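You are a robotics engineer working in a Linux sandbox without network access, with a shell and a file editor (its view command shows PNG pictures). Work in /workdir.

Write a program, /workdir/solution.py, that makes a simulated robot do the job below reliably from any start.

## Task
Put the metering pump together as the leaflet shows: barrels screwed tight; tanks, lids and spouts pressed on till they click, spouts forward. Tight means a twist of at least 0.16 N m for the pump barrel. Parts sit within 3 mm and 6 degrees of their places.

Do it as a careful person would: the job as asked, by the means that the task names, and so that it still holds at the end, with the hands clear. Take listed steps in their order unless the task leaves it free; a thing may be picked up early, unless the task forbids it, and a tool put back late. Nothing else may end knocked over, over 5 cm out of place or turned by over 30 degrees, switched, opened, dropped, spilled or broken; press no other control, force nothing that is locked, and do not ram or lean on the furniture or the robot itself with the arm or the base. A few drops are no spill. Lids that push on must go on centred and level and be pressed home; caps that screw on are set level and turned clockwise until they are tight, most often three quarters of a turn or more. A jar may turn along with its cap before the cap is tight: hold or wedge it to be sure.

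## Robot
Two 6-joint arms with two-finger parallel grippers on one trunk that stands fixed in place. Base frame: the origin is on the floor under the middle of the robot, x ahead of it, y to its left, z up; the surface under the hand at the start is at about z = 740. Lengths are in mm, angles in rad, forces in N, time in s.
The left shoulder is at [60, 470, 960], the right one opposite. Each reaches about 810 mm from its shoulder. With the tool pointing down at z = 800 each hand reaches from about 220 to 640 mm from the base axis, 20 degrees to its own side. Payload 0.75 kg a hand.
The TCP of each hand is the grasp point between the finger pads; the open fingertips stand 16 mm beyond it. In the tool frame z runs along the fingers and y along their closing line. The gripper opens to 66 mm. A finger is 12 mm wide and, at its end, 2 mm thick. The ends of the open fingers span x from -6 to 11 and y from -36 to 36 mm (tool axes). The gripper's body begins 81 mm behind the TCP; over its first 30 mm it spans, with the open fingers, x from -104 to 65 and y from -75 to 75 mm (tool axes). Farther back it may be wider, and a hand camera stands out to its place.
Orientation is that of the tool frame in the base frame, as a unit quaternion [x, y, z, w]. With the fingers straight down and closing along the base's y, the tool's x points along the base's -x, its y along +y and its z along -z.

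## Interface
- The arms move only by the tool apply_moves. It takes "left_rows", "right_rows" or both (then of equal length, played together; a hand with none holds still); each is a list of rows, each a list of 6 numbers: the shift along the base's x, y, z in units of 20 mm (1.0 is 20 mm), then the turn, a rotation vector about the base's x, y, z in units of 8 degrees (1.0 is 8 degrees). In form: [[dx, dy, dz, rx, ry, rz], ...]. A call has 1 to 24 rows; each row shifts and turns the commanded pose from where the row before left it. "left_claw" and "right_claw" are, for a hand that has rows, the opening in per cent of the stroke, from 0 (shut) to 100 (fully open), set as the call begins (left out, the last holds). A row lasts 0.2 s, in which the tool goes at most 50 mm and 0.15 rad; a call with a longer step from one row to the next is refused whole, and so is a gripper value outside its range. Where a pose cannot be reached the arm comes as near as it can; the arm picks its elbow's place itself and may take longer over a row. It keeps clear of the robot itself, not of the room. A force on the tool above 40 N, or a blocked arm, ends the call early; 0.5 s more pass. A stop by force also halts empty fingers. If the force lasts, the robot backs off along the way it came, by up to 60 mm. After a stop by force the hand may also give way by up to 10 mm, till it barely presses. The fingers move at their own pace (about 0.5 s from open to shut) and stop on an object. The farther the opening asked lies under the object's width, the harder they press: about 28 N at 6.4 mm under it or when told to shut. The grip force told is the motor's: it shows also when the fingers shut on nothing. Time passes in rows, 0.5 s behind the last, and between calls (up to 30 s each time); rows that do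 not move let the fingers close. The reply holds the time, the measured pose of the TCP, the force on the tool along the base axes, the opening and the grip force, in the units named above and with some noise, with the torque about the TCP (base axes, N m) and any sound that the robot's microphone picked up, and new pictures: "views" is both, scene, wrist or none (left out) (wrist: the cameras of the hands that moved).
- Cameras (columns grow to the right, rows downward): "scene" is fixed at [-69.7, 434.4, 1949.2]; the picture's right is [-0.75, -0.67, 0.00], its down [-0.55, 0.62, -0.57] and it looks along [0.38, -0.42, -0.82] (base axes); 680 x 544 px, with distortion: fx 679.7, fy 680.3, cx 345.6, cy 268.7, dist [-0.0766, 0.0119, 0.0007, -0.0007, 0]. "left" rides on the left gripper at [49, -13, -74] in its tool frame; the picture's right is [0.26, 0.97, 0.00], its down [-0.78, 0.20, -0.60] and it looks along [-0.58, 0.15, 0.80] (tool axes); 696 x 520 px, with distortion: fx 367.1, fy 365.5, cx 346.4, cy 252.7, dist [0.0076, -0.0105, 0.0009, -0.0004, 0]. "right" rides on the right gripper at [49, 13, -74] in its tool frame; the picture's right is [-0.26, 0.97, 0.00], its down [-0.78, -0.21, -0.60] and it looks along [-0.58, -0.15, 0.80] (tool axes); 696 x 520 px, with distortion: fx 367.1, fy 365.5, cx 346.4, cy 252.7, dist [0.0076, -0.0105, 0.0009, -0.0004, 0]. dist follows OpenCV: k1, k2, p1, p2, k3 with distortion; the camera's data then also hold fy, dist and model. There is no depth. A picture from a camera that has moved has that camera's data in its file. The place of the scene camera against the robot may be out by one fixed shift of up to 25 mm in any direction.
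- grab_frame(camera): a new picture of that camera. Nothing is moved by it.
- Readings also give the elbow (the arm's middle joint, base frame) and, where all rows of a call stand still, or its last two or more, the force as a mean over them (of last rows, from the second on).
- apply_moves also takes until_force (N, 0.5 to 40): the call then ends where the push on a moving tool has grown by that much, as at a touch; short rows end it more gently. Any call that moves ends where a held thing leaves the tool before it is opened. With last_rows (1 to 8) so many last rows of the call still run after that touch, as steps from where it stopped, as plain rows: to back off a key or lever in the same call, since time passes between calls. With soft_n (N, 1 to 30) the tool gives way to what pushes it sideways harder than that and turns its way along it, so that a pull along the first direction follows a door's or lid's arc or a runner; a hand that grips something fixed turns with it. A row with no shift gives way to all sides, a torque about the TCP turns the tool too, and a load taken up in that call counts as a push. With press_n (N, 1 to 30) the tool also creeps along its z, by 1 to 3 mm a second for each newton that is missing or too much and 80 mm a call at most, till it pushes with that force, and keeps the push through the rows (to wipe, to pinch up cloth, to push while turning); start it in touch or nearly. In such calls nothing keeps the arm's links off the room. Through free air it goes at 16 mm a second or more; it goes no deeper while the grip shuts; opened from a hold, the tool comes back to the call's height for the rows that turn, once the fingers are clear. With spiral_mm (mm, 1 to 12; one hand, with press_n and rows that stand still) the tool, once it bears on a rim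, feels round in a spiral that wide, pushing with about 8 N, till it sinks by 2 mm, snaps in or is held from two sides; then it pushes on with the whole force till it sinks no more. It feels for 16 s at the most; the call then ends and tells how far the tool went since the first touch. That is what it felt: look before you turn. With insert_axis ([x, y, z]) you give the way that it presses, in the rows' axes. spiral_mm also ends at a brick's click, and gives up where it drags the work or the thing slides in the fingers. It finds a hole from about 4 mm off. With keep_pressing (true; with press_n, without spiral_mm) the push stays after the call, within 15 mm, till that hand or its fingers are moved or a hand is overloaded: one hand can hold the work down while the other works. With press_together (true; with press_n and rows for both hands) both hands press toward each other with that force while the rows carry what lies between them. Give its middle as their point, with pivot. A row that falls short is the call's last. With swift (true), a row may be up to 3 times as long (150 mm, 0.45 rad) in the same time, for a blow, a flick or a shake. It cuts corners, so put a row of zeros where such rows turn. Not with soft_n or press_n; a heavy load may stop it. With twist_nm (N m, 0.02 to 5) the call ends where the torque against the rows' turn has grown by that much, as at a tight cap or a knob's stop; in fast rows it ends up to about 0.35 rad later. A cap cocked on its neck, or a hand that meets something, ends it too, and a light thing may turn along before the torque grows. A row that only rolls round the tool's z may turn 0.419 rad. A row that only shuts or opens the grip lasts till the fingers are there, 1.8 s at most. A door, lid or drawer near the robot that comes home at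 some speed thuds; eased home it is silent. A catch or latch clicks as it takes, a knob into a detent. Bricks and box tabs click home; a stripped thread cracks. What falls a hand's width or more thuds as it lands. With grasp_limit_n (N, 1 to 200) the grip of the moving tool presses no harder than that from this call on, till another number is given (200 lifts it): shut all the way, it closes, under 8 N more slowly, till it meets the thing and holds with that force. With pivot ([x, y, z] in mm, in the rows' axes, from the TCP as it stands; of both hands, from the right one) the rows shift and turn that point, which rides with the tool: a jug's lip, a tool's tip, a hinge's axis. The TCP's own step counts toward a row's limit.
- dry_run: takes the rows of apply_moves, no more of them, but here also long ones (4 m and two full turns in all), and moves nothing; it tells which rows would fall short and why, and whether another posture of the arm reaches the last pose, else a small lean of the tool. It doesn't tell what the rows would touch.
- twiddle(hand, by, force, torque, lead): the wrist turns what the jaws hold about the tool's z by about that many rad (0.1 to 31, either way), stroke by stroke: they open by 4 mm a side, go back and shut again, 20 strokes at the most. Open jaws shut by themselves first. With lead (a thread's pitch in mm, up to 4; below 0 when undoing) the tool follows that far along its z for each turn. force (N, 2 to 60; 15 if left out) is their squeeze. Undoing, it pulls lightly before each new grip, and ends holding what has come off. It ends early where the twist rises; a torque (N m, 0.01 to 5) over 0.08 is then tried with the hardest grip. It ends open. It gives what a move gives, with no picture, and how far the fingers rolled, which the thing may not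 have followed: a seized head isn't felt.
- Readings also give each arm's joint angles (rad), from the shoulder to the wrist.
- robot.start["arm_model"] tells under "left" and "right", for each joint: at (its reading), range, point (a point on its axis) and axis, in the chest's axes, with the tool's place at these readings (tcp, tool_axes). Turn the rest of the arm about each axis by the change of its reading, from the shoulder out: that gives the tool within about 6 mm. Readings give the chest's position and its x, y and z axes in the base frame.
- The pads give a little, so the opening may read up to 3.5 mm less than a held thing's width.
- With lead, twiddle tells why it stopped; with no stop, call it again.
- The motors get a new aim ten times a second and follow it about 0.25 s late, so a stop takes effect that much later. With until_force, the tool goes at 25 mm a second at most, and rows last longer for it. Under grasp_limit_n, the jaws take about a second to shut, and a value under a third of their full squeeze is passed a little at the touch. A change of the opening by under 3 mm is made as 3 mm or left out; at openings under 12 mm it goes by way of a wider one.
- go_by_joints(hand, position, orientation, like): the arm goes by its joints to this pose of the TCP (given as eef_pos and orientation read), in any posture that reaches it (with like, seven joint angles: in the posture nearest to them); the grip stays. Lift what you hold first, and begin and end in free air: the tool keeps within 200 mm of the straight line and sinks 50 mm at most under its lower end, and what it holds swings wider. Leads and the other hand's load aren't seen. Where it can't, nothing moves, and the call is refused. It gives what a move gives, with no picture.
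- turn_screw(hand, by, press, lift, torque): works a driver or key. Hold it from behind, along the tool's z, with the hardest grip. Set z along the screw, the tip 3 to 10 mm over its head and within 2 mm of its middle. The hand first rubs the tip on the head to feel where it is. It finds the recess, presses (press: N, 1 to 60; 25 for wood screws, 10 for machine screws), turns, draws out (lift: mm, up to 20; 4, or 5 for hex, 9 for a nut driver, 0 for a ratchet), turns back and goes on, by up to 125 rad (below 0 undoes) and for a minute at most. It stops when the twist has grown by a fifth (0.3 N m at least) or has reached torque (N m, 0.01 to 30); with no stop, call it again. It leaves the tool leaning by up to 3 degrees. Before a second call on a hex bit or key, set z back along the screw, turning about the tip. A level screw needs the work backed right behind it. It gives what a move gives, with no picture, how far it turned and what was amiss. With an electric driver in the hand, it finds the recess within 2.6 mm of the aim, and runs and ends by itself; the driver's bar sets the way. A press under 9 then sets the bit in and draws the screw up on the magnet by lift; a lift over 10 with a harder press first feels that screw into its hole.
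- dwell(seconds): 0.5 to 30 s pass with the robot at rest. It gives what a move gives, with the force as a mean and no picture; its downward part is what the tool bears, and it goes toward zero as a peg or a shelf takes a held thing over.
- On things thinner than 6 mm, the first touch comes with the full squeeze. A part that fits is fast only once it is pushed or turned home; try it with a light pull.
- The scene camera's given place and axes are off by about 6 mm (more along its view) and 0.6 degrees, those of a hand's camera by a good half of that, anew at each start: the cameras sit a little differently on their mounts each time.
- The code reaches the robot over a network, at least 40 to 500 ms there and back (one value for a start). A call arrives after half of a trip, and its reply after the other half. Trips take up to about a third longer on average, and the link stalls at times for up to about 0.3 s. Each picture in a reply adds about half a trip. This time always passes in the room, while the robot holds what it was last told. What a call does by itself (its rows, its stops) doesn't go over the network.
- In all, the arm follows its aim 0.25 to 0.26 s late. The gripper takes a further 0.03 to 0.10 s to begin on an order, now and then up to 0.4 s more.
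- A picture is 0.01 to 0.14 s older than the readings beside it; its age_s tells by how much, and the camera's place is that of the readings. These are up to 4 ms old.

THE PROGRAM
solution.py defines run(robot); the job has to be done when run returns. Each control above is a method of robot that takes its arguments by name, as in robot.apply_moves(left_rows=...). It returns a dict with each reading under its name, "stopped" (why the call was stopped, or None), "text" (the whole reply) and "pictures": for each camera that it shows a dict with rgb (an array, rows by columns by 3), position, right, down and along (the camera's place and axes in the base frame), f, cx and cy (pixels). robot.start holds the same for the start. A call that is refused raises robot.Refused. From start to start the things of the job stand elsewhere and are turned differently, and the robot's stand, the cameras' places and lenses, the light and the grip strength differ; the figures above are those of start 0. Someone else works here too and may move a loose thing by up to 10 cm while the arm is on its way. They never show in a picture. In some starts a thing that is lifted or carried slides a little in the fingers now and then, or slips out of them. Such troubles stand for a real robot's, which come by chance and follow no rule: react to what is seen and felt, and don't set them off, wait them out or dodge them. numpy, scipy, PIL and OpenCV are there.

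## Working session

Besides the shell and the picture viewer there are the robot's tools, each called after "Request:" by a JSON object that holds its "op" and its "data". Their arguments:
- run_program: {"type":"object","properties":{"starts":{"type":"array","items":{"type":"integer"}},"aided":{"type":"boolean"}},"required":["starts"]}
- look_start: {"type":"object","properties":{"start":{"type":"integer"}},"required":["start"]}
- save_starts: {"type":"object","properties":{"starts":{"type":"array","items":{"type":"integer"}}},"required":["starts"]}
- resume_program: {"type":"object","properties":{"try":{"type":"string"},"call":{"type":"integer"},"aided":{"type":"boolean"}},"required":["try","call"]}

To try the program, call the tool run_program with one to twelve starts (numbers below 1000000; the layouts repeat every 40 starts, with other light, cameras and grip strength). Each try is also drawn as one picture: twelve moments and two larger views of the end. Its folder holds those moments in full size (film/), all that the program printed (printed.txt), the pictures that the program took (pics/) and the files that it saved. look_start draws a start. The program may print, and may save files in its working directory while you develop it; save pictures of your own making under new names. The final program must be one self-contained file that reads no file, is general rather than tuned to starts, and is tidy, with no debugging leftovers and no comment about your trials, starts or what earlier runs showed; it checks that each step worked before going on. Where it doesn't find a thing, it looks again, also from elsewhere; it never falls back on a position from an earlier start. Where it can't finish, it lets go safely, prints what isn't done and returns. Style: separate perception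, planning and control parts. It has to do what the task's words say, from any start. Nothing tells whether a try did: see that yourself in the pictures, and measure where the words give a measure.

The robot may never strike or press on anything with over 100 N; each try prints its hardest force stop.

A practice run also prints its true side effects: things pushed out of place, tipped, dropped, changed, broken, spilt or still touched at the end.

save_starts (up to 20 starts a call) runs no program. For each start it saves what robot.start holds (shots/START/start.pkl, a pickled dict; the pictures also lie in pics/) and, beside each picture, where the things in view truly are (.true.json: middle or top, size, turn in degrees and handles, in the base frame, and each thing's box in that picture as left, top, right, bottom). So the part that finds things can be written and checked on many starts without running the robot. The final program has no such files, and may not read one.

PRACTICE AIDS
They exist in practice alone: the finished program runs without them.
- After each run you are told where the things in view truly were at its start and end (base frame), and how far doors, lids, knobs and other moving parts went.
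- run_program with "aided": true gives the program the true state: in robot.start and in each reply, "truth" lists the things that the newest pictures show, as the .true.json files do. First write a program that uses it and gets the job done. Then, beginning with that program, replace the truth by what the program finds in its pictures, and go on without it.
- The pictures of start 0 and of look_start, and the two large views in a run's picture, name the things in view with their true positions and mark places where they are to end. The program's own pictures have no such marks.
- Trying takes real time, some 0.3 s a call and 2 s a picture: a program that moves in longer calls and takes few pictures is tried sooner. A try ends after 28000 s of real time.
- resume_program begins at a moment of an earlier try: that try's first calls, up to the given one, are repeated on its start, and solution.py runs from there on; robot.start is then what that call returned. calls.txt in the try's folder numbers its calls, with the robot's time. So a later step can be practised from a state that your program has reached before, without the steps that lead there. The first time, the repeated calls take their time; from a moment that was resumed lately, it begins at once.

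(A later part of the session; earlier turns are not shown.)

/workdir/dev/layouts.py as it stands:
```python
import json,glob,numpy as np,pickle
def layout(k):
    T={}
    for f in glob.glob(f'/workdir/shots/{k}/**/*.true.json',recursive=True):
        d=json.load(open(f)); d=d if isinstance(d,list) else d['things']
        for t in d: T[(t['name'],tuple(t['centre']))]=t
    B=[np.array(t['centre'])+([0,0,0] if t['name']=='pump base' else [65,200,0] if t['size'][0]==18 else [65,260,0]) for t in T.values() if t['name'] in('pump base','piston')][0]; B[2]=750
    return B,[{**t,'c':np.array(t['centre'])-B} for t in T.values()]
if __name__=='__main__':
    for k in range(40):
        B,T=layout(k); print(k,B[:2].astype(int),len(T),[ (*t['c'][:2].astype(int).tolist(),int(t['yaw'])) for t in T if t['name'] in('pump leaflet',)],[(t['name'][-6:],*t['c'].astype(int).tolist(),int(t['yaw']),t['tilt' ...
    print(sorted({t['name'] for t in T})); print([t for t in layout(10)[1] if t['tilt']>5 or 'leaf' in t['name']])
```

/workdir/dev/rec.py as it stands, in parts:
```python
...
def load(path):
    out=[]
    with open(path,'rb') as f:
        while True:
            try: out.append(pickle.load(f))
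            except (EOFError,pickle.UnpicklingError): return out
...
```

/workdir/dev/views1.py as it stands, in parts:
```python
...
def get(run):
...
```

```bash
cd /workdir && ls runs/ && ls runs/012_start20 | head -20 && cat dev/rec.py && cat dev/fake.py && cat dev/t_plan.py && cat dev/exp7.py
```

```text
003_start4
004_start5
005_start5
006_start13
007_start3
008_start5
009_start13
009_start24
009_start5
010_start10
010_start13
010_start4
010_start5
010_start6
010_start8
011_start15
011_start20
011_start27
012_start15
012_start20
012_start27
013_start5
calls.pkl
calls.txt
film
film.png
log.txt
pics
printed.txt
solution.py
"dev only: records calls and views"
import sys,pickle,time,cv2,numpy as np
sys.path.insert(0,'/workdir/src')
np.set_printoptions(precision=2,suppress=True,linewidth=200)
class Recorder:
    def __init__(s,robot): s.robot=robot; s.Refused=robot.Refused; s.truth=robot.start.get('truth'); s.start=robot.start; s.f=open('calls.pkl','wb'); s.n=0; s.dump('start',{},robot.start)
    def dump(s,name,kw,r):
        d=dict(r); d['pictures']={c:{**p,'rgb':cv2.imencode('.png',np.ascontiguousarray(p['rgb']))[1]} for c,p in r.get('pictures',{}).items()}
        pickle.dump((name,kw,d),s.f); s.f.flush(); s.n+=1
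        if r.get('truth'): s.truth=r['truth']
    def __getattr__(s,name):
        def call(**kw):
            r=getattr(s.robot,name)(**kw); s.dump(name,kw,r); return r
        return call
def load(path):
    out=[]
    with open(path,'rb') as f:
        while True:
            try: out.append(pickle.load(f))
            except (EOFError,pickle.UnpicklingError): return out
def decode(d):
    return {**d,'pictures':{c:{**p,'rgb':cv2.imdecode(p['rgb'],1)} for c,p in d['pictures'].items()}}
class Replay:
    class Refused(Exception): pass
    class End(BaseException): pass
    def __init__(s,run): s.calls=load(f'/workdir/runs/{run}/calls.pkl'); s.start=decode(s.calls[0][2]); s.n=1; s.truth=s.start.get('truth')
    def __getattr__(s,name):
        def call(**kw):
            if s.n>=len(s.calls): raise s.End()
            n,k,d=s.calls[s.n]; s.n+=1
            if n!=name or set(k)!=set(kw): print('DIVERGED at',s.n-1,n,list(k),name,list(kw)); raise s.End()
            if d.get('truth'): s.truth=d['truth']
            return decode(d)
        return call
"dev: layouts from truth for offline planning"
from rec import *
from layouts import layout
from g_control import *
KINDS={k.name:k for s in LEAFLET_STEPS for k in s}
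def kind_of(t):
    n,s=t['name'],t.get('size',[0])[0]
    return KINDS.get({'pump barrel':'blue barrel' if s>35 else 'red barrel','tank lid':'blue lid' if s>50 else 'red lid','piston':'blue piston' if s>15 else 'red piston'}.get(n,n))
def true_pose(t):
    k=kind_of(t); c=np.array(t['c'],float); yaw=np.radians(t['yaw']); tilt=np.radians(t['tilt'])
    if k is SPOUT and tilt<0.3: R=rot_z(yaw+np.pi/2); return pose(np.r_[c[:2],t['foot_top_z'][0]-750]+R[:,0]*21,R)
    if k is YOKE and tilt<0.3: return pose(np.r_[c[:2],t['foot_top_z'][0]-750],rot_z(yaw+np.pi/2))
    if tilt<0.05: return pose(np.r_[c[:2],t['foot_top_z'][0]-750])
    R=rot_z(0)@rot_y(tilt); return pose(c-R[:,2]*t['size'][2]/2,R)
RACKS=Shape(boxes=[((-87,-405,0),(-43,-175,12),WOOD)])
class FakeArm:
    def __init__(s,h,B): s.hand=h; s.kinematics=Kinematics(pose(np.array([60,470 if h=='left' else -470,960.])-B),pose())
from fake import *
def seat(kind,side):
    f=kind.family; s=np.array([1,side]); 
    xy={'barrel':BOSS*s,'piston':BOSS*s,'yoke':BOSS*[1,0],'spout':NIPPLE*s}.get(f,SPIGOT*s)
    z=kind.seat+{'lid':30,'piston':30,'yoke':42}.get(f,0); T=pose([*xy,z])
    return Station(T@TURNS if kind.round else T@TURNS[::12] if kind is YOKE else T[None],kind.entry+8,np.radians(60) if f=='barrel' else 0)
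for kd in KINDS.values(): t=time.time(); print(kd.name,len(grasps_of(kd)),round(time.time()-t,2),end='; ')
for k in map(int,sys.argv[1:]):
    B,T=layout(k); arms=[FakeArm(h,B) for h in('left','right')]
    parts=[[kind_of(t),true_pose(t),False] for t in T if kind_of(t)]
    leaf=[t for t in T if 'leaflet' in t['name']]; fixed=[(BASE,pose()),(BOARD,pose()),(TABLE,pose()),(RACK,pose()),(LEAFLET,pose([305,0,-10],rot_y(LEAFLET_LEAN)))]
    print('\n==',k,B[:2],end=' ')
    for step in LEAFLET_STEPS:
        sides=[1,-1] if B[1]<0 else [-1,1]
        if step[0] is SPOUT: sides=[-1,1]
        for side in sides[:len(step)]:
            kind=step[0 if side>0 or len(step)==1 else 1]; P=[p for p in parts if p[0] is kind and not p[2]]
            if not P: continue
            p=P[0]; space=Space(fixed+[(o[0].shape,o[1]) for o in parts if o is not p]); S=seat(kind,side); txt=''; t0=time.time()
            def rests():
                if kind is SPOUT: return [Station((p[1]@t)[None],20) for t in TURNS[::2]]
                out=[]
                for x in(-90,-20,50,120):
                    for y in(-330,-250,-170,170,250,330):
                        if space.part_clearance(Shape(stack([(14,60,50,0)])),pose([x,y,0]))<5: continue
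                        out.append(Station(pose([x,y,0])@TURNS,20))
                        if tilt_of(p[1])>1: out+=[Station(pose([x,y,kind.shape.radius.max()])@t@pose(R=rot_y(np.pi/2))@pose(-kind.shape.centre)@TURNS,20,cost=2) for t in TURNS[::3]]
                return out
            for leg in range(3):
                tr=Transfer(arms,kind,space); r=tr.plan(Station(p[1]@TURNS if kind.round else p[1][None],25),S,rests)
                if r is None: txt+=f'FAIL{p[1][:3,3].astype(int)}{[int(np.isfinite(b).sum()) for b in tr.best[:2]]}'; break
                a,b=r; p[1]=b.pose; G=a.grasp.tool; txt+=f"{a.arm.hand[0]}{np.degrees(np.arctan2(-G[2,0],-G[2,2])):.0f}"+('t' if a.grasp.width==6 else '')
                if b.station is S: break
                txt+='>'
            p[1]=S.poses[0]; p[2]=True
            print(f"{kind.family[:3]}{'+' if side>0 else '-'}:{txt}"+(f"({time.time()-t0:.0f}s)" if time.time()-t0>1.5 else ''),end=' ',flush=True)
import sys; sys.path.insert(0,'/workdir/dev')
from rec import *
from g_control import *
def run(robot):
    robot=Recorder(robot); arms=[Arm(robot,h) for h in('left','right')]; out=open('views.pkl','wb')
    truth={(t['name'],tuple(t['centre'])):t for t in robot.start['truth']}
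    def park(a):
        s=1 if a.hand=='left' else -1
        return arm_joints(pose(rot_z(s*0.3)@[330,0,130],rot_z(s*0.3)@DOWN))
    for a in arms: a.follow(sweep(a.q,park(a)),**{a.hand+'_claw':100})
    p=robot.grab_frame(camera='scene')['pictures']['scene']; truth.update({(t['name'],tuple(t['centre'])):t for t in robot.truth})
    v=View(p,camera_pose(p),Lighting()); s,B=search_base(v,780,np.array([480,0]),330,np.radians(np.arange(-180,180,6))); print(s,B[:3,3])
    for a in arms: a.kinematics=Kinematics(inverse(B)@a.kinematics.shoulder,a.kinematics.mount)
    guard=Shape(boxes=[((0,-450,0),(2,450,282),WHITE)]); lid=Shape(boxes=[((-150,-450,0),(260,450,100),UNKNOWN)])
    space=Space([(lid,pose()),(guard,pose([205,0,-10],rot_y(LEAFLET_LEAN)))])
    def travel(a,q):
        r=route(a.kinematics,space,a.q,q,66)
        if r is None: print('no route'); return False
        for k,via in enumerate(r): a.follow(sweep(a.q,via),rest=0)
        return True
    def snap(a,tag):
        v=a.look(); pickle.dump(dict(tag=tag,hand=a.hand,q=a.q,opening=a.opening,n=robot.n-1),out); out.flush()
        truth.update({(t['name'],tuple(t['centre'])):t for t in robot.truth}); return v
    for a in arms:
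        for turn,pitch,dist in((0,15,360),(-75,10,300),(75,10,300),(0,40,270),(35,-15,300),(-35,25,230)):
            q=viewpoint(a.kinematics,space,np.array([0,0,30.]),dist,66,None,np.radians(turn),np.radians(pitch))
            if q is None or not travel(a,q): print('skip',turn,pitch); continue
            v=snap(a,'base'); T=pose()
            if len(a.kinematics.sightings)<4: s,T=search_base(v,30,np.zeros(2),90,np.radians(np.arange(-12,13,3)))
            f=fit_pose([v],BASE,T,spread(30,8),[(BOARD,T)],(25,16,10,6,4,3,3))
            print(a.hand,'s',round(s,2),round(f.share,2),round(f.found),difference(f.pose,pose())*[1,1,1,57,57,57],'err',(a.tool-a.kinematics.tool(q))[:3,3])
            if f.share>0.6: a.kinematics.learn(a.q,inverse(v.camera)@f.pose,f.information)
        print(a.kinematics.errors)
        s=1 if a.hand=='left' else -1
        for x,y in((-60,180),(-60,360),(40,360),(40,180),(170,180),(170,360)):
            q=viewpoint(a.kinematics,space,np.array([x,s*y,20.]),340,66,None,0,np.radians(5))
            if q is not None and travel(a,q): snap(a,'survey')
            else: print('no survey',x,y)
        Bt=[t['centre'] for t in truth.values() if t['name']=='pump base'][0]
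        done=[]
        for t in list(truth.values()):
            c=np.array(t['centre'])-[Bt[0],Bt[1],750]
            if c[1]*s<100 or t['name'] in('pump leaflet',) or any(np.linalg.norm(c-d)<5 for d in done): continue
            done.append(c)
            for turn,pitch,dist in((-40,25,200),(40,5,210)):
                q=viewpoint(a.kinematics,space,c,dist,66,None,np.radians(turn),np.radians(pitch))
                if q is None: q=viewpoint(a.kinematics,space,c,260,66,None,np.radians(turn),np.radians(pitch))
                if q is not None and travel(a,q): snap(a,t['name'])
                else: print('no view',t['name'],c)
        # convergence of small corrections
        q=viewpoint(a.kinematics,space,np.array([0,0,30.]),260,66); travel(a,q); T=a.tool; rng=np.random.default_rng(0)
        for i in range(3):
            T2=shifted(T,np.r_[rng.normal(0,5,2),40]); a.glide(T2,step=15)
            for dz in (20,8,6,4,2):
                T2=shifted(T,[0,0,dz]); a.glide(T2); print(dz,difference(a.tool,T2)*[1,1,1,57,57,57])
        a.follow(sweep(a.q,park(a)))
    robot.grab_frame(camera='scene')
    pickle.dump(([a.kinematics for a in arms],list(truth.values())),open('kin.pkl','wb'))
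```

View /workdir/start0/pics/000_scene.png

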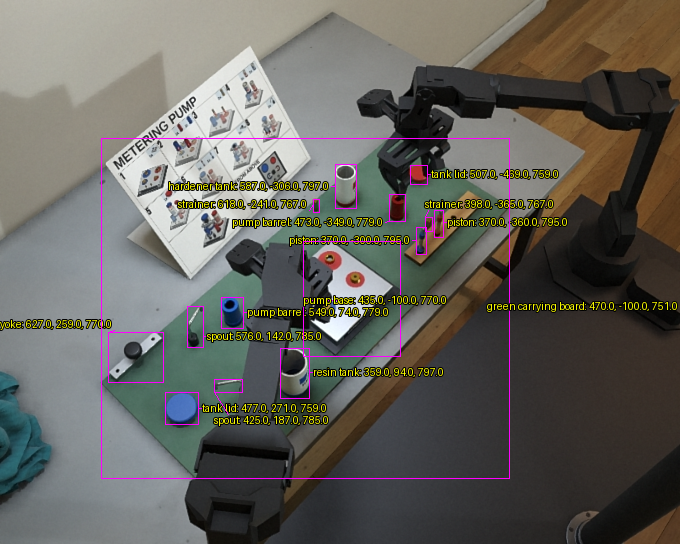

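```bash
cd /workdir && grep -v settle runs/012_start20/log.txt | cut -c1-190 | sed -n '12,175p' | grep -v -e "regrip" -e "truth (" | head -130
```

```text
[31] right 0.92 [-0.28 -0.28 -0.36  0.15  0.09  0.  ]
[31] ===== red barrel -1
[31] right pitch 0.0 28.5
[34]   before grasp 0.62 74 [-0.97 -0.02 -0.27  0.1  -0.33 -0.  ]
[39]   shut 27.7 28.5 33.0 [ 0.35  0.52  0.14 -0.16 -0.47 -0.21]
[41]   hold 0.75 76 [-0.29 -0.07 -0.1  -0.28 -0.23 -0.01] 27.7
[44]   hold 0.62 42 [-0.2  -0.25  0.19  0.22 -0.07 -0.  ] 27.7
[44]   base 0.75 310 [ 0.35  0.81 -0.36  0.06 -0.05  0.  ]
[49]     start at [ 1.25  0.37 14.12] [-0.06 -0.36  0.16] F [-11.8 -11.3  -0.8] T [ 0.2  -0.14 -0.04] 27.7 []
[50]     h 10.0 at [-0.02 -0.54  9.6 ] [-0.08 -0.16  0.09] F [1.8 0.8 2.8] T [-0.11  0.09  0.03] 27.7 []
[51]     h 7.5 at [-0.24 -0.56  7.59] [-0.11 -0.11  0.1 ] F [2.6 2.1 2.7] T [-0.17  0.14  0.06] 27.7 []
[52]     h 5.0 at [ 0.05 -0.17  5.37] [-0.06 -0.19  0.14] F [3.  2.8 6.8] T [-0.14  0.27  0.05] 27.7 []
[53]     h 2.5 at [ 0.2  -0.17  5.31] [ 0.02 -0.24  0.17] F [ 7.6  7.  12.2] T [-0.19  0.23  0.08] 27.6 []
[54]     h 0.0 at [ 0.4  -0.08  5.33] [ 0.09 -0.33  0.16] F [ 5.6  5.3 14.3] T [-0.21  0.26  0.06] 27.6 []
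[55]     push 5 at [ 0.4  -0.08  5.32] [ 0.12 -0.36  0.16] F [ 3.53  2.21 13.08] T [-0.03  0.16  0.06] 27.6 []
[56]     push 10 at [ 0.42 -0.02  5.33] [ 0.14 -0.36  0.18] F [ 4.98  3.83 15.74] T [-0.19  0.19  0.03] 27.6 []
[57]     eased at [0.37 0.06 5.24] [ 0.27 -0.43  0.24] F [ 7.77  7.23 11.83] T [-0.2   0.22  0.01] 27.6 []
[58]   range 0 21
[59]     turn 96 at [ 0.08 -1.31  4.52] [ -0.21  -0.27 -95.55] F [-4.3 -5.2  5.6] T [-0.03  0.14  0.07] 27.6 []
[69]     turn 263 at [-0.7  -1.3   3.58] [ -0.73  -0.12 -95.57] F [-7.1 -8.1  3.9] T [-0.17 -0.03  0.05] 28.1 []
[77]     turn 431 at [-0.55 -1.14  3.29] [ -0.66  -0.19 -95.54] F [-11.9 -12.1   1.6] T [ 0.19 -0.04  0.05] 27.4 []
[87]     turn 598 at [ 0.82 -1.13  0.76] [  0.15  -0.05 -95.47] F [-12.4 -13.2   2.9] T [ 0.3  -0.25  0.06] 27.9 []
[97]     turn 766 at [-0.81 -0.84  0.89] [ -0.55   0.04 -95.38] F [-6.3 -4.6  3.5] T [0.04 0.3  0.02] 27.4 []
[106]     turn 933 at [-0.75 -1.21 -0.14] [ -0.84  -0.09 -95.35] F [-3.  -4.5  5.8] T [-0.16  0.36  0.01] 27.9 []
[113]   STOP the right arm was stopped (stopped in row 21 (right hand): the torque grew by the amount asked; the commanded pose is now the measured one)
[113]     turn 1085 at [-0.03 -1.93  1.41] [ -1.69  -0.17 -80.47] F [-0.6 -0.5  2.2] T [ 0.21 -0.22 -0.31] 27.4 []
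[121]   STOP the right arm was stopped (stopped in row 3 (right hand): the torque grew by the amount asked; the commanded pose is now the measured one)
[121]     turn 1092 at [ 0.03 -0.04  0.66] [ 0.1  -0.34 65.15] F [-1.4 -0.5  0.3] T [ 0.07 -0.18 -0.32] 27.6 []
[127]   STOP the right arm was stopped (stopped in row 3 (right hand): the torque grew by the amount asked; the commanded pose is now the measured one)
[127]     turn 1099 at [ 0.53 -1.03  2.61] [-0.26  0.07 64.82] F [1.1 1.  0.2] T [-0.2   0.12 -0.28] 27.4 []
[133] ===== blue barrel 1
[133] right pitch 19.999999999999993 32.5
[137]   before grasp 0.74 121 [-0.45 -0.41  0.23 -0.1  -0.38  0.  ]
[142]   shut 31.4 32.5 32.9 [ 0.29  0.58 -0.47  0.24  0.17  0.17]
[144]   hold 0.72 96 [-0.23 -0.4   0.23  0.17 -0.06 -0.14] 31.4
[148]   hold 0.68 77 [ 0.11 -0.04  0.03 -0.03  0.04  0.03] 31.4
[148]   base 0.85 209 [ 0.43 -0.95  0.48  0.03  0.04  0.04]
[152]     start at [-0.18  0.24 12.51] [ 0.04 -0.23 -0.09] F [15.  13.3 -3.1] T [-0.13  0.18  0.07] 31.4 []
[153]     h 10.0 at [-1.05  0.21  9.78] [ 0.23 -0.1  -0.21] F [3.  2.5 1.6] T [-0.21  0.15  0.04] 31.4 []
[154]     h 7.5 at [-0.28  0.55  9.13] [ 0.31 -0.33 -0.06] F [3.4 3.  4. ] T [-0.19  0.1   0.03] 31.4 []
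[155]     h 5.0 at [-0.08  0.17  4.93] [ 0.2  -0.24 -0.14] F [-3.3 -4.   2.9] T [-0.07  0.1   0.06] 31.4 []
[156]     h 2.5 at [-0.07  0.21  4.83] [ 0.26 -0.19 -0.17] F [ 1.  -0.7  5.8] T [-0.33  0.22  0.08] 31.4 []
[157]     h 0.0 at [-0.02  0.2   4.88] [ 0.29 -0.18 -0.19] F [ 1.6 -1.2  9.4] T [-0.4   0.28  0.08] 31.4 []
[158]     push 5 at [0.01 0.25 4.83] [ 0.33 -0.18 -0.02] F [-4.03 -4.68  8.79] T [-0.02 -0.05 -0.06] 31.4 []
[159]     push 10 at [0.07 0.28 4.93] [ 0.34 -0.14  0.22] F [-3.7  -4.27 12.02] T [ 0.2  -0.53 -0.16] 31.4 []
[160]     eased at [0.04 0.39 4.84] [ 0.37 -0.12  0.22] F [-1.36 -2.29  7.68] T [ 0.11 -0.48 -0.07] 31.4 []
[161]   range 1 16
[162]     turn 88 at [-0.32  0.05  4.52] [ -0.09  -0.29 -87.61] F [-12.  -16.    1.2] T [0.33 0.14 0.09] 31.4 []
[168]     turn 207 at [-1.63  0.83  4.42] [ -0.3    0.32 -87.69] F [-14.3 -18.7   2.4] T [0.32 0.12 0.13] 31.4 []
[176]     turn 327 at [-1.99  0.46  3.58] [ -0.77   0.51 -87.75] F [-14.8 -19.3   2.2] T [0.28 0.17 0.12] 31.4 []
[182]     turn 447 at [-1.24  0.55  1.59] [ -0.31   0.45 -87.83] F [-11.  -16.2   0.3] T [0.41 0.07 0.11] 31.4 []
[188]     turn 567 at [-1.66  0.42  1.39] [ -0.04   0.25 -87.81] F [-10.2 -15.1  -0.1] T [0.41 0.05 0.11] 31.4 []
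[194]     turn 686 at [-2.32  0.41 -1.71] [ -0.19   0.25 -87.47] F [-12.3 -16.8  -1.4] T [0.07 0.18 0.08] 31.4 []
[200]     turn 806 at [-1.42  0.52  1.01] [  0.04   0.3  -87.91] F [-10.6 -14.9  -0.3] T [0.37 0.1  0.07] 31.4 []
[206]     turn 925 at [-0.7   0.41  1.1 ] [  0.42   0.08 -87.19] F [ -9.6 -13.1   0.1] T [0.11 0.17 0.09] 31.4 []
[212]     turn 1045 at [-1.43  0.52  0.12] [  0.08   0.1  -87.94] F [-10.9 -15.1   0.6] T [ 0.24 -0.19  0.1 ] 31.4 []
[218]     turn 1165 at [ 0.31  0.16 -0.12] [  0.31  -0.06 -87.43] F [-11.5 -17.3   0.1] T [ 0.39 -0.08  0.3 ] 31.5 []
[224]     turn 1284 at [-1.13  0.4  -0.37] [  0.11   0.26 -87.22] F [-11.6 -15.    0.1] T [ 0.16 -0.07  0.14] 31.5 []
[235] ===== strainer -1
[235] right pitch 19.999999999999993 12
[238]   before grasp 0.68 61 [-1.55 -1.06  0.    0.05 -0.13 -0.  ]
[246]   shut 10.6 12 32.4 [-2.53  1.69 -1.54  0.36  0.53 -0.43]
[248]   hold 0.87 51 [-0.46 -0.01 -0.66 -0.31 -1.29  0.21] 10.6
[251]   hold 0.73 37 [-0.14  0.07 -0.02 -0.11 -0.43  0.08] 10.6
[251]   base 0.75 221 [-0.69 -0.3  -0.33 -0.18 -0.16  0.04]
[256]     start at [-0.39  0.47 16.91] [0.2  0.26 0.04] F [-2.2 -0.2 -3.7] T [ 0.08 -0.21 -0.01] 10.6 []
[257]     h 13.5 at [ 1.82 -0.15 14.08] [ 0.44 -0.14 -0.32] F [0.9 1.6 4.4] T [-0.07  0.24  0.01] 10.6 []
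[258]     h 11.0 at [ 1.85  0.07 13.79] [ 0.46 -0.18 -0.3 ] F [1.1 1.  8. ] T [-0.23  0.26  0.03] 10.6 []
[259]     h 8.5 at [ 2.05  0.59 13.54] [ 0.57 -0.28 -0.3 ] F [-0.1  0.1  9.1] T [-0.22  0.29  0.03] 10.6 []
[260]     push 5 at [ 1.86  0.6  13.43] [ 0.54 -0.27 -0.25] F [-5.03 -2.63  8.78] T [ 0.2  -0.17  0.  ] 10.6 []
[261]     push 10 at [-0.77 -0.86  3.16] [ 0.01  0.57 -0.27] F [-0.28  1.13  5.42] T [-0.04  0.1   0.01] 10.6 []
[262]     eased at [-0.63 -0.69  3.16] [ 0.18  0.69 -0.17] F [-6.95 -3.9   5.51] T [-0.02 -0.04 -0.03] 10.6 []
[267] ===== strainer 1
[267] right pitch 40.00000000000001 12
[270]   before grasp 0.48 34 [-0.85 -1.8  -0.02  0.02 -0.19 -0.  ]
[278]   shut 10.4 12 33.3 [ 0.72 -0.57 -0.29 -0.12  0.21 -0.26]
[280]   hold 0.56 20 [-0.51 -0.16 -0.13 -0.19 -0.51 -0.38] 10.4
[285]   hold 0.61 18 [-0.76  0.17 -0.3  -0.15 -1.32 -0.29] 10.4
[285]   base 0.65 169 [-1.01  0.21 -0.48 -0.16 -0.04 -0.22]
[290]     start at [-0.11  1.28 16.47] [-0.1  -0.22  0.14] F [-10.9 -14.7   0.8] T [ 0.16 -0.11  0.13] 10.4 []
[291]     h 13.5 at [ 0.23  0.54 14.49] [-0.24 -0.14  0.06] F [ -8.4 -11.2   0.9] T [ 0.   -0.02  0.02] 10.4 []
[292]     h 11.0 at [ 0.7   0.34 14.48] [-0.12 -0.14 -0.  ] F [-4.  -5.1  3. ] T [-0.13  0.16 -0.14] 10.4 []
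[293]     push 5 at [ 0.85  0.53 13.19] [ 0.14 -0.12 -0.24] F [-2.71 -1.24  5.5 ] T [-0.23  0.05 -0.16] 10.4 []
[294]     push 10 at [ 0.91  0.67 12.9 ] [ 0.11 -0.18 -0.06] F [-1.52  1.87 11.02] T [-0.22  0.13 -0.2 ] 10.4 []
[295]     eased at [ 0.87  0.93 12.89] [ 0.16  0.04 -0.23] F [-12.89 -15.33   4.98] T [0.06 0.   0.12] 10.4 []
[300] ===== hardener tank -1
[300] right pitch 19.999999999999993 44
[304]   before grasp 0.77 174 [-0.14 -0.58 -0.14  0.12 -0.19 -0.  ]
[308]   shut 42.2 44 33.6 [ 1.64  2.58  0.02  0.32 -0.43  0.15]
[310]   hold 0.29 53 [-0.27 -0.23  0.43  0.15  1.29 -0.13] 42.2
[313]   hold 0.18 30 [ 2.48  1.36 -0.56 -0.77  1.87  0.72] 42.2
[313]   base 0.89 145 [ 1.13 -0.56  0.6   0.07 -0.02  0.15]
[321]     start at [ 4.27  1.61 24.53] [ 1.17 -1.96 -0.05] F [ 1.  -1.4 25.8] T [ 0.42 -0.54 -0.06] 42.2 []
[322]     h 11.2 at [ 3.97  1.33 24.58] [ 1.05 -1.75 -0.06] F [-8.6 -9.6 28. ] T [ 0.19 -0.34 -0.04] 42.2 []
[323]     push 5 at [ 1.13 -0.93 24.5 ] [ 0.4  -0.86  0.06] F [-5.07 -6.16 25.76] T [ 0.24 -0.68 -0.01] 42.2 []
[324]     push 10 at [ 0.91 -1.19 24.61] [ 0.24 -0.76  0.07] F [-3.76 -5.16 29.58] T [ 0.41 -0.54 -0.03] 42.2 []
[325]     push 15 at [ 0.91 -1.12 24.58] [ 0.14 -0.67  0.18] F [-8.57 -9.25 32.38] T [ 0.17 -0.39 -0.02] 42.2 []
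[326]     push 20 at [ 0.9  -1.2  24.55] [ 0.04 -0.62  0.3 ] F [-8.5  -8.99 35.45] T [-0.02 -0.27 -0.02] 42.2 []
[327] TROUBLE the right arm was stopped (stopped in row 3 (right hand): the force on the tool passed its limit at 40 N (the readings are from after the stop); the commanded pose is now the m
[329] ===== resin tank 1
[329] left pitch 29.999999999999993 56
[334]   before grasp 0.71 143 [ 2.11 -2.04 -0.05 -0.15 -0.13  0.  ]
[338]   shut 54.3 56 32.7 [ 1.69  0.11  0.87  0.02 -0.18 -0.3 ]
[340]   hold 0.72 123 [-0.64 -1.    0.33  0.04  0.69  0.07] 54.3
[343]   hold 0.61 103 [ 0.02 -0.01  0.1   0.03  0.06 -0.04] 54.3
[343]   base 0.96 56 [-0.58 -0.23 -0.09  0.04 -0.    0.01]
[352]     start at [-1.45 -0.53 12.86] [ 0.18  0.27 -0.1 ] F [-13.3  13.1  -0.6] T [0.13 0.03 0.  ] 54.3 []
[353]     h 11.2 at [-1.14 -1.09 11.57] [-0.    0.18 -0.07] F [ 2.4 -3.   2.1] T [ 0.18  0.14 -0.01] 54.3 []
[354]     h 8.7 at [-0.75 -1.77 10.82] [-0.16  0.04 -0.08] F [ 3.3 -2.7  3.8] T [0.17 0.12 0.01] 54.3 []
[355]     h 6.2 at [-0.22 -0.81  8.19] [-0.17 -0.02 -0.14] F [ 5.  -3.1  2.9] T [0.13 0.08 0.02] 54.3 []
[356]     h 3.7 at [-0.1  -0.78  5.33] [-0.16 -0.01 -0.13] F [ 3.3 -3.3  2.7] T [0.15 0.1  0.01] 54.3 []
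[357]     h 1.2 at [ 0.01 -0.67  2.86] [-0.18  0.   -0.09] F [ 4.4 -3.5  3. ] T [ 0.18  0.11 -0.01] 54.3 []
[358]     h -1.3 at [ 0.17 -0.57  1.24] [-0.2  -0.03 -0.08] F [ 3.6 -3.2  4.2] T [ 0.2   0.17 -0.03] 54.3 []
[359]     h -3.8 at [ 0.74 -0.85  1.18] [-0.29 -0.14 -0.08] F [ 2.2 -1.   7.6] T [0.34 0.25 0.03] 54.3 []
[360]     push 5 at [ 1.01 -1.1   1.11] [-0.32 -0.33 -0.13] F [0.19 0.52 8.88] T [-0.09 -0.25 -0.01] 54.3 []
[361]     push 10 at [ 0.91 -1.04  1.09] [-0.27 -0.35 -0.17] F [-0.96  2.02 10.1 ] T [-0.19 -0.22 -0.04] 54.3 []
[362]     push 15 at [ 1.04 -1.12  0.99] [-0.32 -0.36 -0.13] F [ 5.63 -4.6  15.84] T [ 0.29  0.14 -0.01] 54.3 []
```

```bash
cd /workdir && cat dev/t_find.py dev/t_hold.py dev/pic.py dev/layouts.py; python - <<'E'
import sys; sys.path.insert(0,'dev')
from rec import *
c=load('runs/012_start20/calls.pkl')
print(len(c)); 
for i in (100,101): print(c[i][0],{k:(v if 'rows' not in k else len(v)) for k,v in c[i][1].items()}); print(c[i][2]['text']); print(list(c[i][2].keys()))
print([ (i,x[2]['heard']) for i,x in enumerate(c) if x[2].get('heard')])
print(set(x[2]['stopped'] for x in c))
E
```

```text
from views1 import *
from fake import kind_of,true_pose
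import os
V='-v' in sys.argv
if V: TRACE.append(print)
else: TRACE.append(lambda *a: a[0]=='  found' and print(a[1],a[2],end=' '))
for k in [a for a in sys.argv[1:] if a[0]!='-']:
    if not os.path.exists(f'/tmp/s{k}.pkl'):
        views,T=get(f'010_start{k}'); pickle.dump(([v for v in views if v.tag in('base','survey')],T),open(f'/tmp/s{k}.pkl','wb'))
    views,T=pickle.load(open(f'/tmp/s{k}.pkl','rb')); t0=time.time(); print('=====',k,len(views))
    f=search_leaflet(views); print('leaflet',round(f.share,2),move(f.pose,[0,0,282])[:2],round(np.degrees(yaw_of(f.pose))),[(t['c'],t['yaw']+90) for t in T if 'leaflet' in t['name']],round(time.time()-t0,1))
    bodies=[(BASE,pose()),(BOARD,pose()),(TABLE,pose()),(LEAFLET,f.pose)]
    S=LEAFLET_STEPS
    for kind in S[2]+S[3]+S[0]+[RACK]+S[4]+S[5]+S[6]+S[1]+[PEG]*3:
        t0=time.time(); P=find_thing(views,kind,bodies)
        if P is None: print('NONE',round(time.time()-t0,1)); continue
        bodies.append((kind.shape,P)); c=move(P,kind.shape.centre); ts=[t for t in T if kind_of(t) is kind]
        t=min(ts,key=lambda t:np.linalg.norm(t['c']-c)) if ts else None
        print(c,*(('err',c-t['c'],'tilt',round(np.degrees(tilt_of(P))),t['tilt'],*(('yaw',round(np.degrees(wrap(yaw_of(P)-yaw_of(true_pose(t)))))) if not kind.round else ())) if t else ()),f'{time.time()-t0:.1f}s')
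from cal import *
V=pickle.load(open('/tmp/V20.pkl','rb')); C=load('/workdir/runs/012_start20/calls.pkl'); R=Replay('012_start20')
cases=[('red barrel',34,41,44),('blue barrel',137,144,148),('strainer',238,248,251),('strainer',270,280,285),('hardener tank',304,310,313),('red lid',376,383,386),('blue lid',410,416,419),('red piston',442,448,452),('blue piston',492,499,503),('yoke',526,533,536),('spout',575,581,586)]
ims=[]
for name,pre,a,b in cases:
    kind=KINDS[name]; v=V[pre]; hand=[c for c in C[pre][2]['pictures']][0]; arm=Arm(R,hand)
    shut=max(n for n in range(pre,a) if C[n][1].get(hand+'_claw')==0); arm._read(C[shut][2]); tool=v.kin.tool(arm.q)
    t=min((t for t in v.truth if kind_of(t) is kind),key=lambda t:np.linalg.norm(t['c']-tool[:3,3])); T=true_pose(t)
    bg=[(BOARD,pose()),(BASE,pose())]+[(RACK,pose())]*(kind.family=='piston')
    f=fit_pose([v],kind.shape,T,spread([5,5,0.5],[0.5,0.5,3]),bg); H=inverse(tool)@f.pose
    print(name,'pre',round(f.share,2),round(f.found),difference(f.pose,T)[:3])
    for n in (a,b):
        v=V[n]; S=v.tool@H
        for sh,tu in (([0.8,1.5,0.8],[1.5,2,2]),([5,1.5,5],[1.5,12,2])):
            g=fit_pose([v],kind.shape,S,spread_about(S,v.tool,sh,tu),bg,(12,8,5,3,3)); d=difference(g.pose,S)
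            print('   ',n,round(g.share,2),round(g.found),'foot',d[:3],'tilt',np.degrees(d[3:]),end='')
        print()
        if n==b: ims.append(draw(v,[(kind.shape,g.pose)],bg))
mont(ims,'/tmp/m.png',4,True,0.68)
"pic.py run n n n ... : montage of the pictures of calls"
from rec import *
from mont import mont
C=load(f'/workdir/runs/{sys.argv[1]}/calls.pkl'); ims=[]
for n in map(int,sys.argv[2:]):
    while not C[n][2]['pictures']: n-=1
    for c,p in decode(C[n][2])['pictures'].items():
        im=np.ascontiguousarray((255*(p['rgb'][:,:,::-1]/255)**0.8).astype(np.uint8)); im=cv2.rotate(im,cv2.ROTATE_180) if c!='scene' else im; cv2.putText(im,str(n),(5,25),0,0.9,(0,255,255),2); ims.append(im)
mont(ims,'/tmp/m.png',min(len(ims),2 if len(ims)<5 else 3),False,1.0 if len(ims)<5 else 0.75)
import json,glob,numpy as np,pickle
def layout(k):
    T={}
    for f in glob.glob(f'/workdir/shots/{k}/**/*.true.json',recursive=True):
        d=json.load(open(f)); d=d if isinstance(d,list) else d['things']
        for t in d: T[(t['name'],tuple(t['centre']))]=t
    B=[np.array(t['centre'])+([0,0,0] if t['name']=='pump base' else [65,200,0] if t['size'][0]==18 else [65,260,0]) for t in T.values() if t['name'] in('pump base','piston')][0]; B[2]=750
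    return B,[{**t,'c':np.array(t['centre'])-B} for t in T.values()]
if __name__=='__main__':
    for k in range(40):
        B,T=layout(k); print(k,B[:2].astype(int),len(T),[ (*t['c'][:2].astype(int).tolist(),int(t['yaw'])) for t in T if t['name'] in('pump leaflet',)],[(t['name'][-6:],*t['c'].astype(int).tolist(),int(t['yaw']),t['tilt']) for t in T if t['name'] not in('pump leaflet','green carrying board') and (t['tilt']>2 or t['foot_top_z'][0]<748)])
    print(sorted({t['name'] for t in T})); print([t for t in layout(10)[1] if t['tilt']>5 or 'leaf' in t['name']])
610
apply_moves {'right_rows': 24}
t: 220.6
left_eef_pos: [371.8, 566.1, 1092.8]
left_orientation: [-0.152, 0.988, 0.001, 0.005]
left_wrist_force: [0.5, 0.1, -0.1]
left_mean force: [0.31, -0.05, 0.12]
left_wrist_torque: [0.02, -0.02, 0.0]
left_gripper_width: 65.9
left_finger_force: 0.1
left_joint angles: [-0.298, -0.112, 0.0, 1.59, 0.0, 1.655, 0.007]
left_elbow: [83.9, 478.0, 1265.1]
right_eef_pos: [468.2, -100.9, 832.3]
right_orientation: [0.958, -0.287, -0.016, 0.015]
right_wrist_force: [-1.1, 0.3, -3.9]
right_mean force: [-0.94, -0.34, -4.15]
right_wrist_torque: [0.17, -0.16, -0.04]
right_gripper_width: 42.4
right_finger_force: 0.1
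right_joint angles: [0.731, 0.874, 0.0, 0.948, 0.012, 1.361, -1.831]
right_elbow: [260.1, -290.9, 1107.0]
right joints allow a turn about the tool's z of: [4.887, -1.222]
chest position: [0.2, -0.1, 960.0]
chest axes: [[1.0, 0.0, 0.0], [0.0, 1.0, 0.0], [0.0, 0.0, 1.0]]
['stopped', 'text', 't', 'left_eef_pos', 'left_orientation', 'left_wrist_force', 'left_mean force', 'left_wrist_torque', 'left_gripper_width', 'left_finger_force', 'left_joint angles', 'left_elbow', 'right_eef_pos', 'right_orientation', 'right_wrist_force', 'right_mean force', 'right_wrist_torque', 'right_gripper_width', 'right_finger_force', 'right_joint angles', 'right_elbow', "right joints allow a turn about the tool's z of", 'chest position', 'chest axes', 'truth', 'pictures']
apply_moves {'right_rows': 3}
t: 221.9
left_eef_pos: [371.8, 566.1, 1092.8]
left_orientation: [-0.152, 0.988, 0.001, 0.005]
left_wrist_force: [-0.1, -0.1, -0.6]
left_wrist_torque: [0.0, -0.01, -0.01]
left_gripper_width: 65.9
left_finger_force: 0.0
left_joint angles: [-0.298, -0.112, 0.0, 1.59, 0.0, 1.655, 0.007]
left_elbow: [83.9, 478.0, 1265.1]
right_eef_pos: [469.8, -101.6, 826.4]
right_orientation: [0.957, -0.288, -0.013, 0.017]
right_wrist_force: [-5.5, -5.5, 2.7]
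right_wrist_torque: [-0.13, 0.18, 0.03]
right_gripper_width: 42.4
right_finger_force: 0.1
right_joint angles: [0.731, 0.885, 0.0, 0.948, 0.003, 1.351, -1.827]
right_elbow: [261.0, -289.9, 1104.0]
right joints allow a turn about the tool's z of: [4.887, -1.222]
chest position: [0.2, -0.1, 960.0]
chest axes: [[1.0, 0.0, 0.0], [0.0, 1.0, 0.0], [0.0, 0.0, 1.0]]
['stopped', 'text', 't', 'left_eef_pos', 'left_orientation', 'left_wrist_force', 'left_wrist_torque', 'left_gripper_width', 'left_finger_force', 'left_joint angles', 'left_elbow', 'right_eef_pos', 'right_orientation', 'right_wrist_force', 'right_wrist_torque', 'right_gripper_width', 'right_finger_force', 'right_joint angles', 'right_elbow', "right joints allow a turn about the tool's z of", 'chest position', 'chest axes', 'truth', 'pictures']
[(365, 'snap'), (432, 'pop, snap'), (598, 'snap')]
{None, 'stopped in row 21 (right hand): the torque grew by the amount asked; the commanded pose is now the measured one', 'stopped in row 3 (right hand): the torque grew by the amount asked; the commanded pose is now the measured one', 'stopped in row 3 (right hand): the force on the tool passed its limit at 40 N (the readings are from after the stop); the commanded pose is now the measured one', 'stopped in row 3 (left hand): the force on the tool passed its limit at 40 N (the readings are from after the stop); the commanded pose is now the measured one'}
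```

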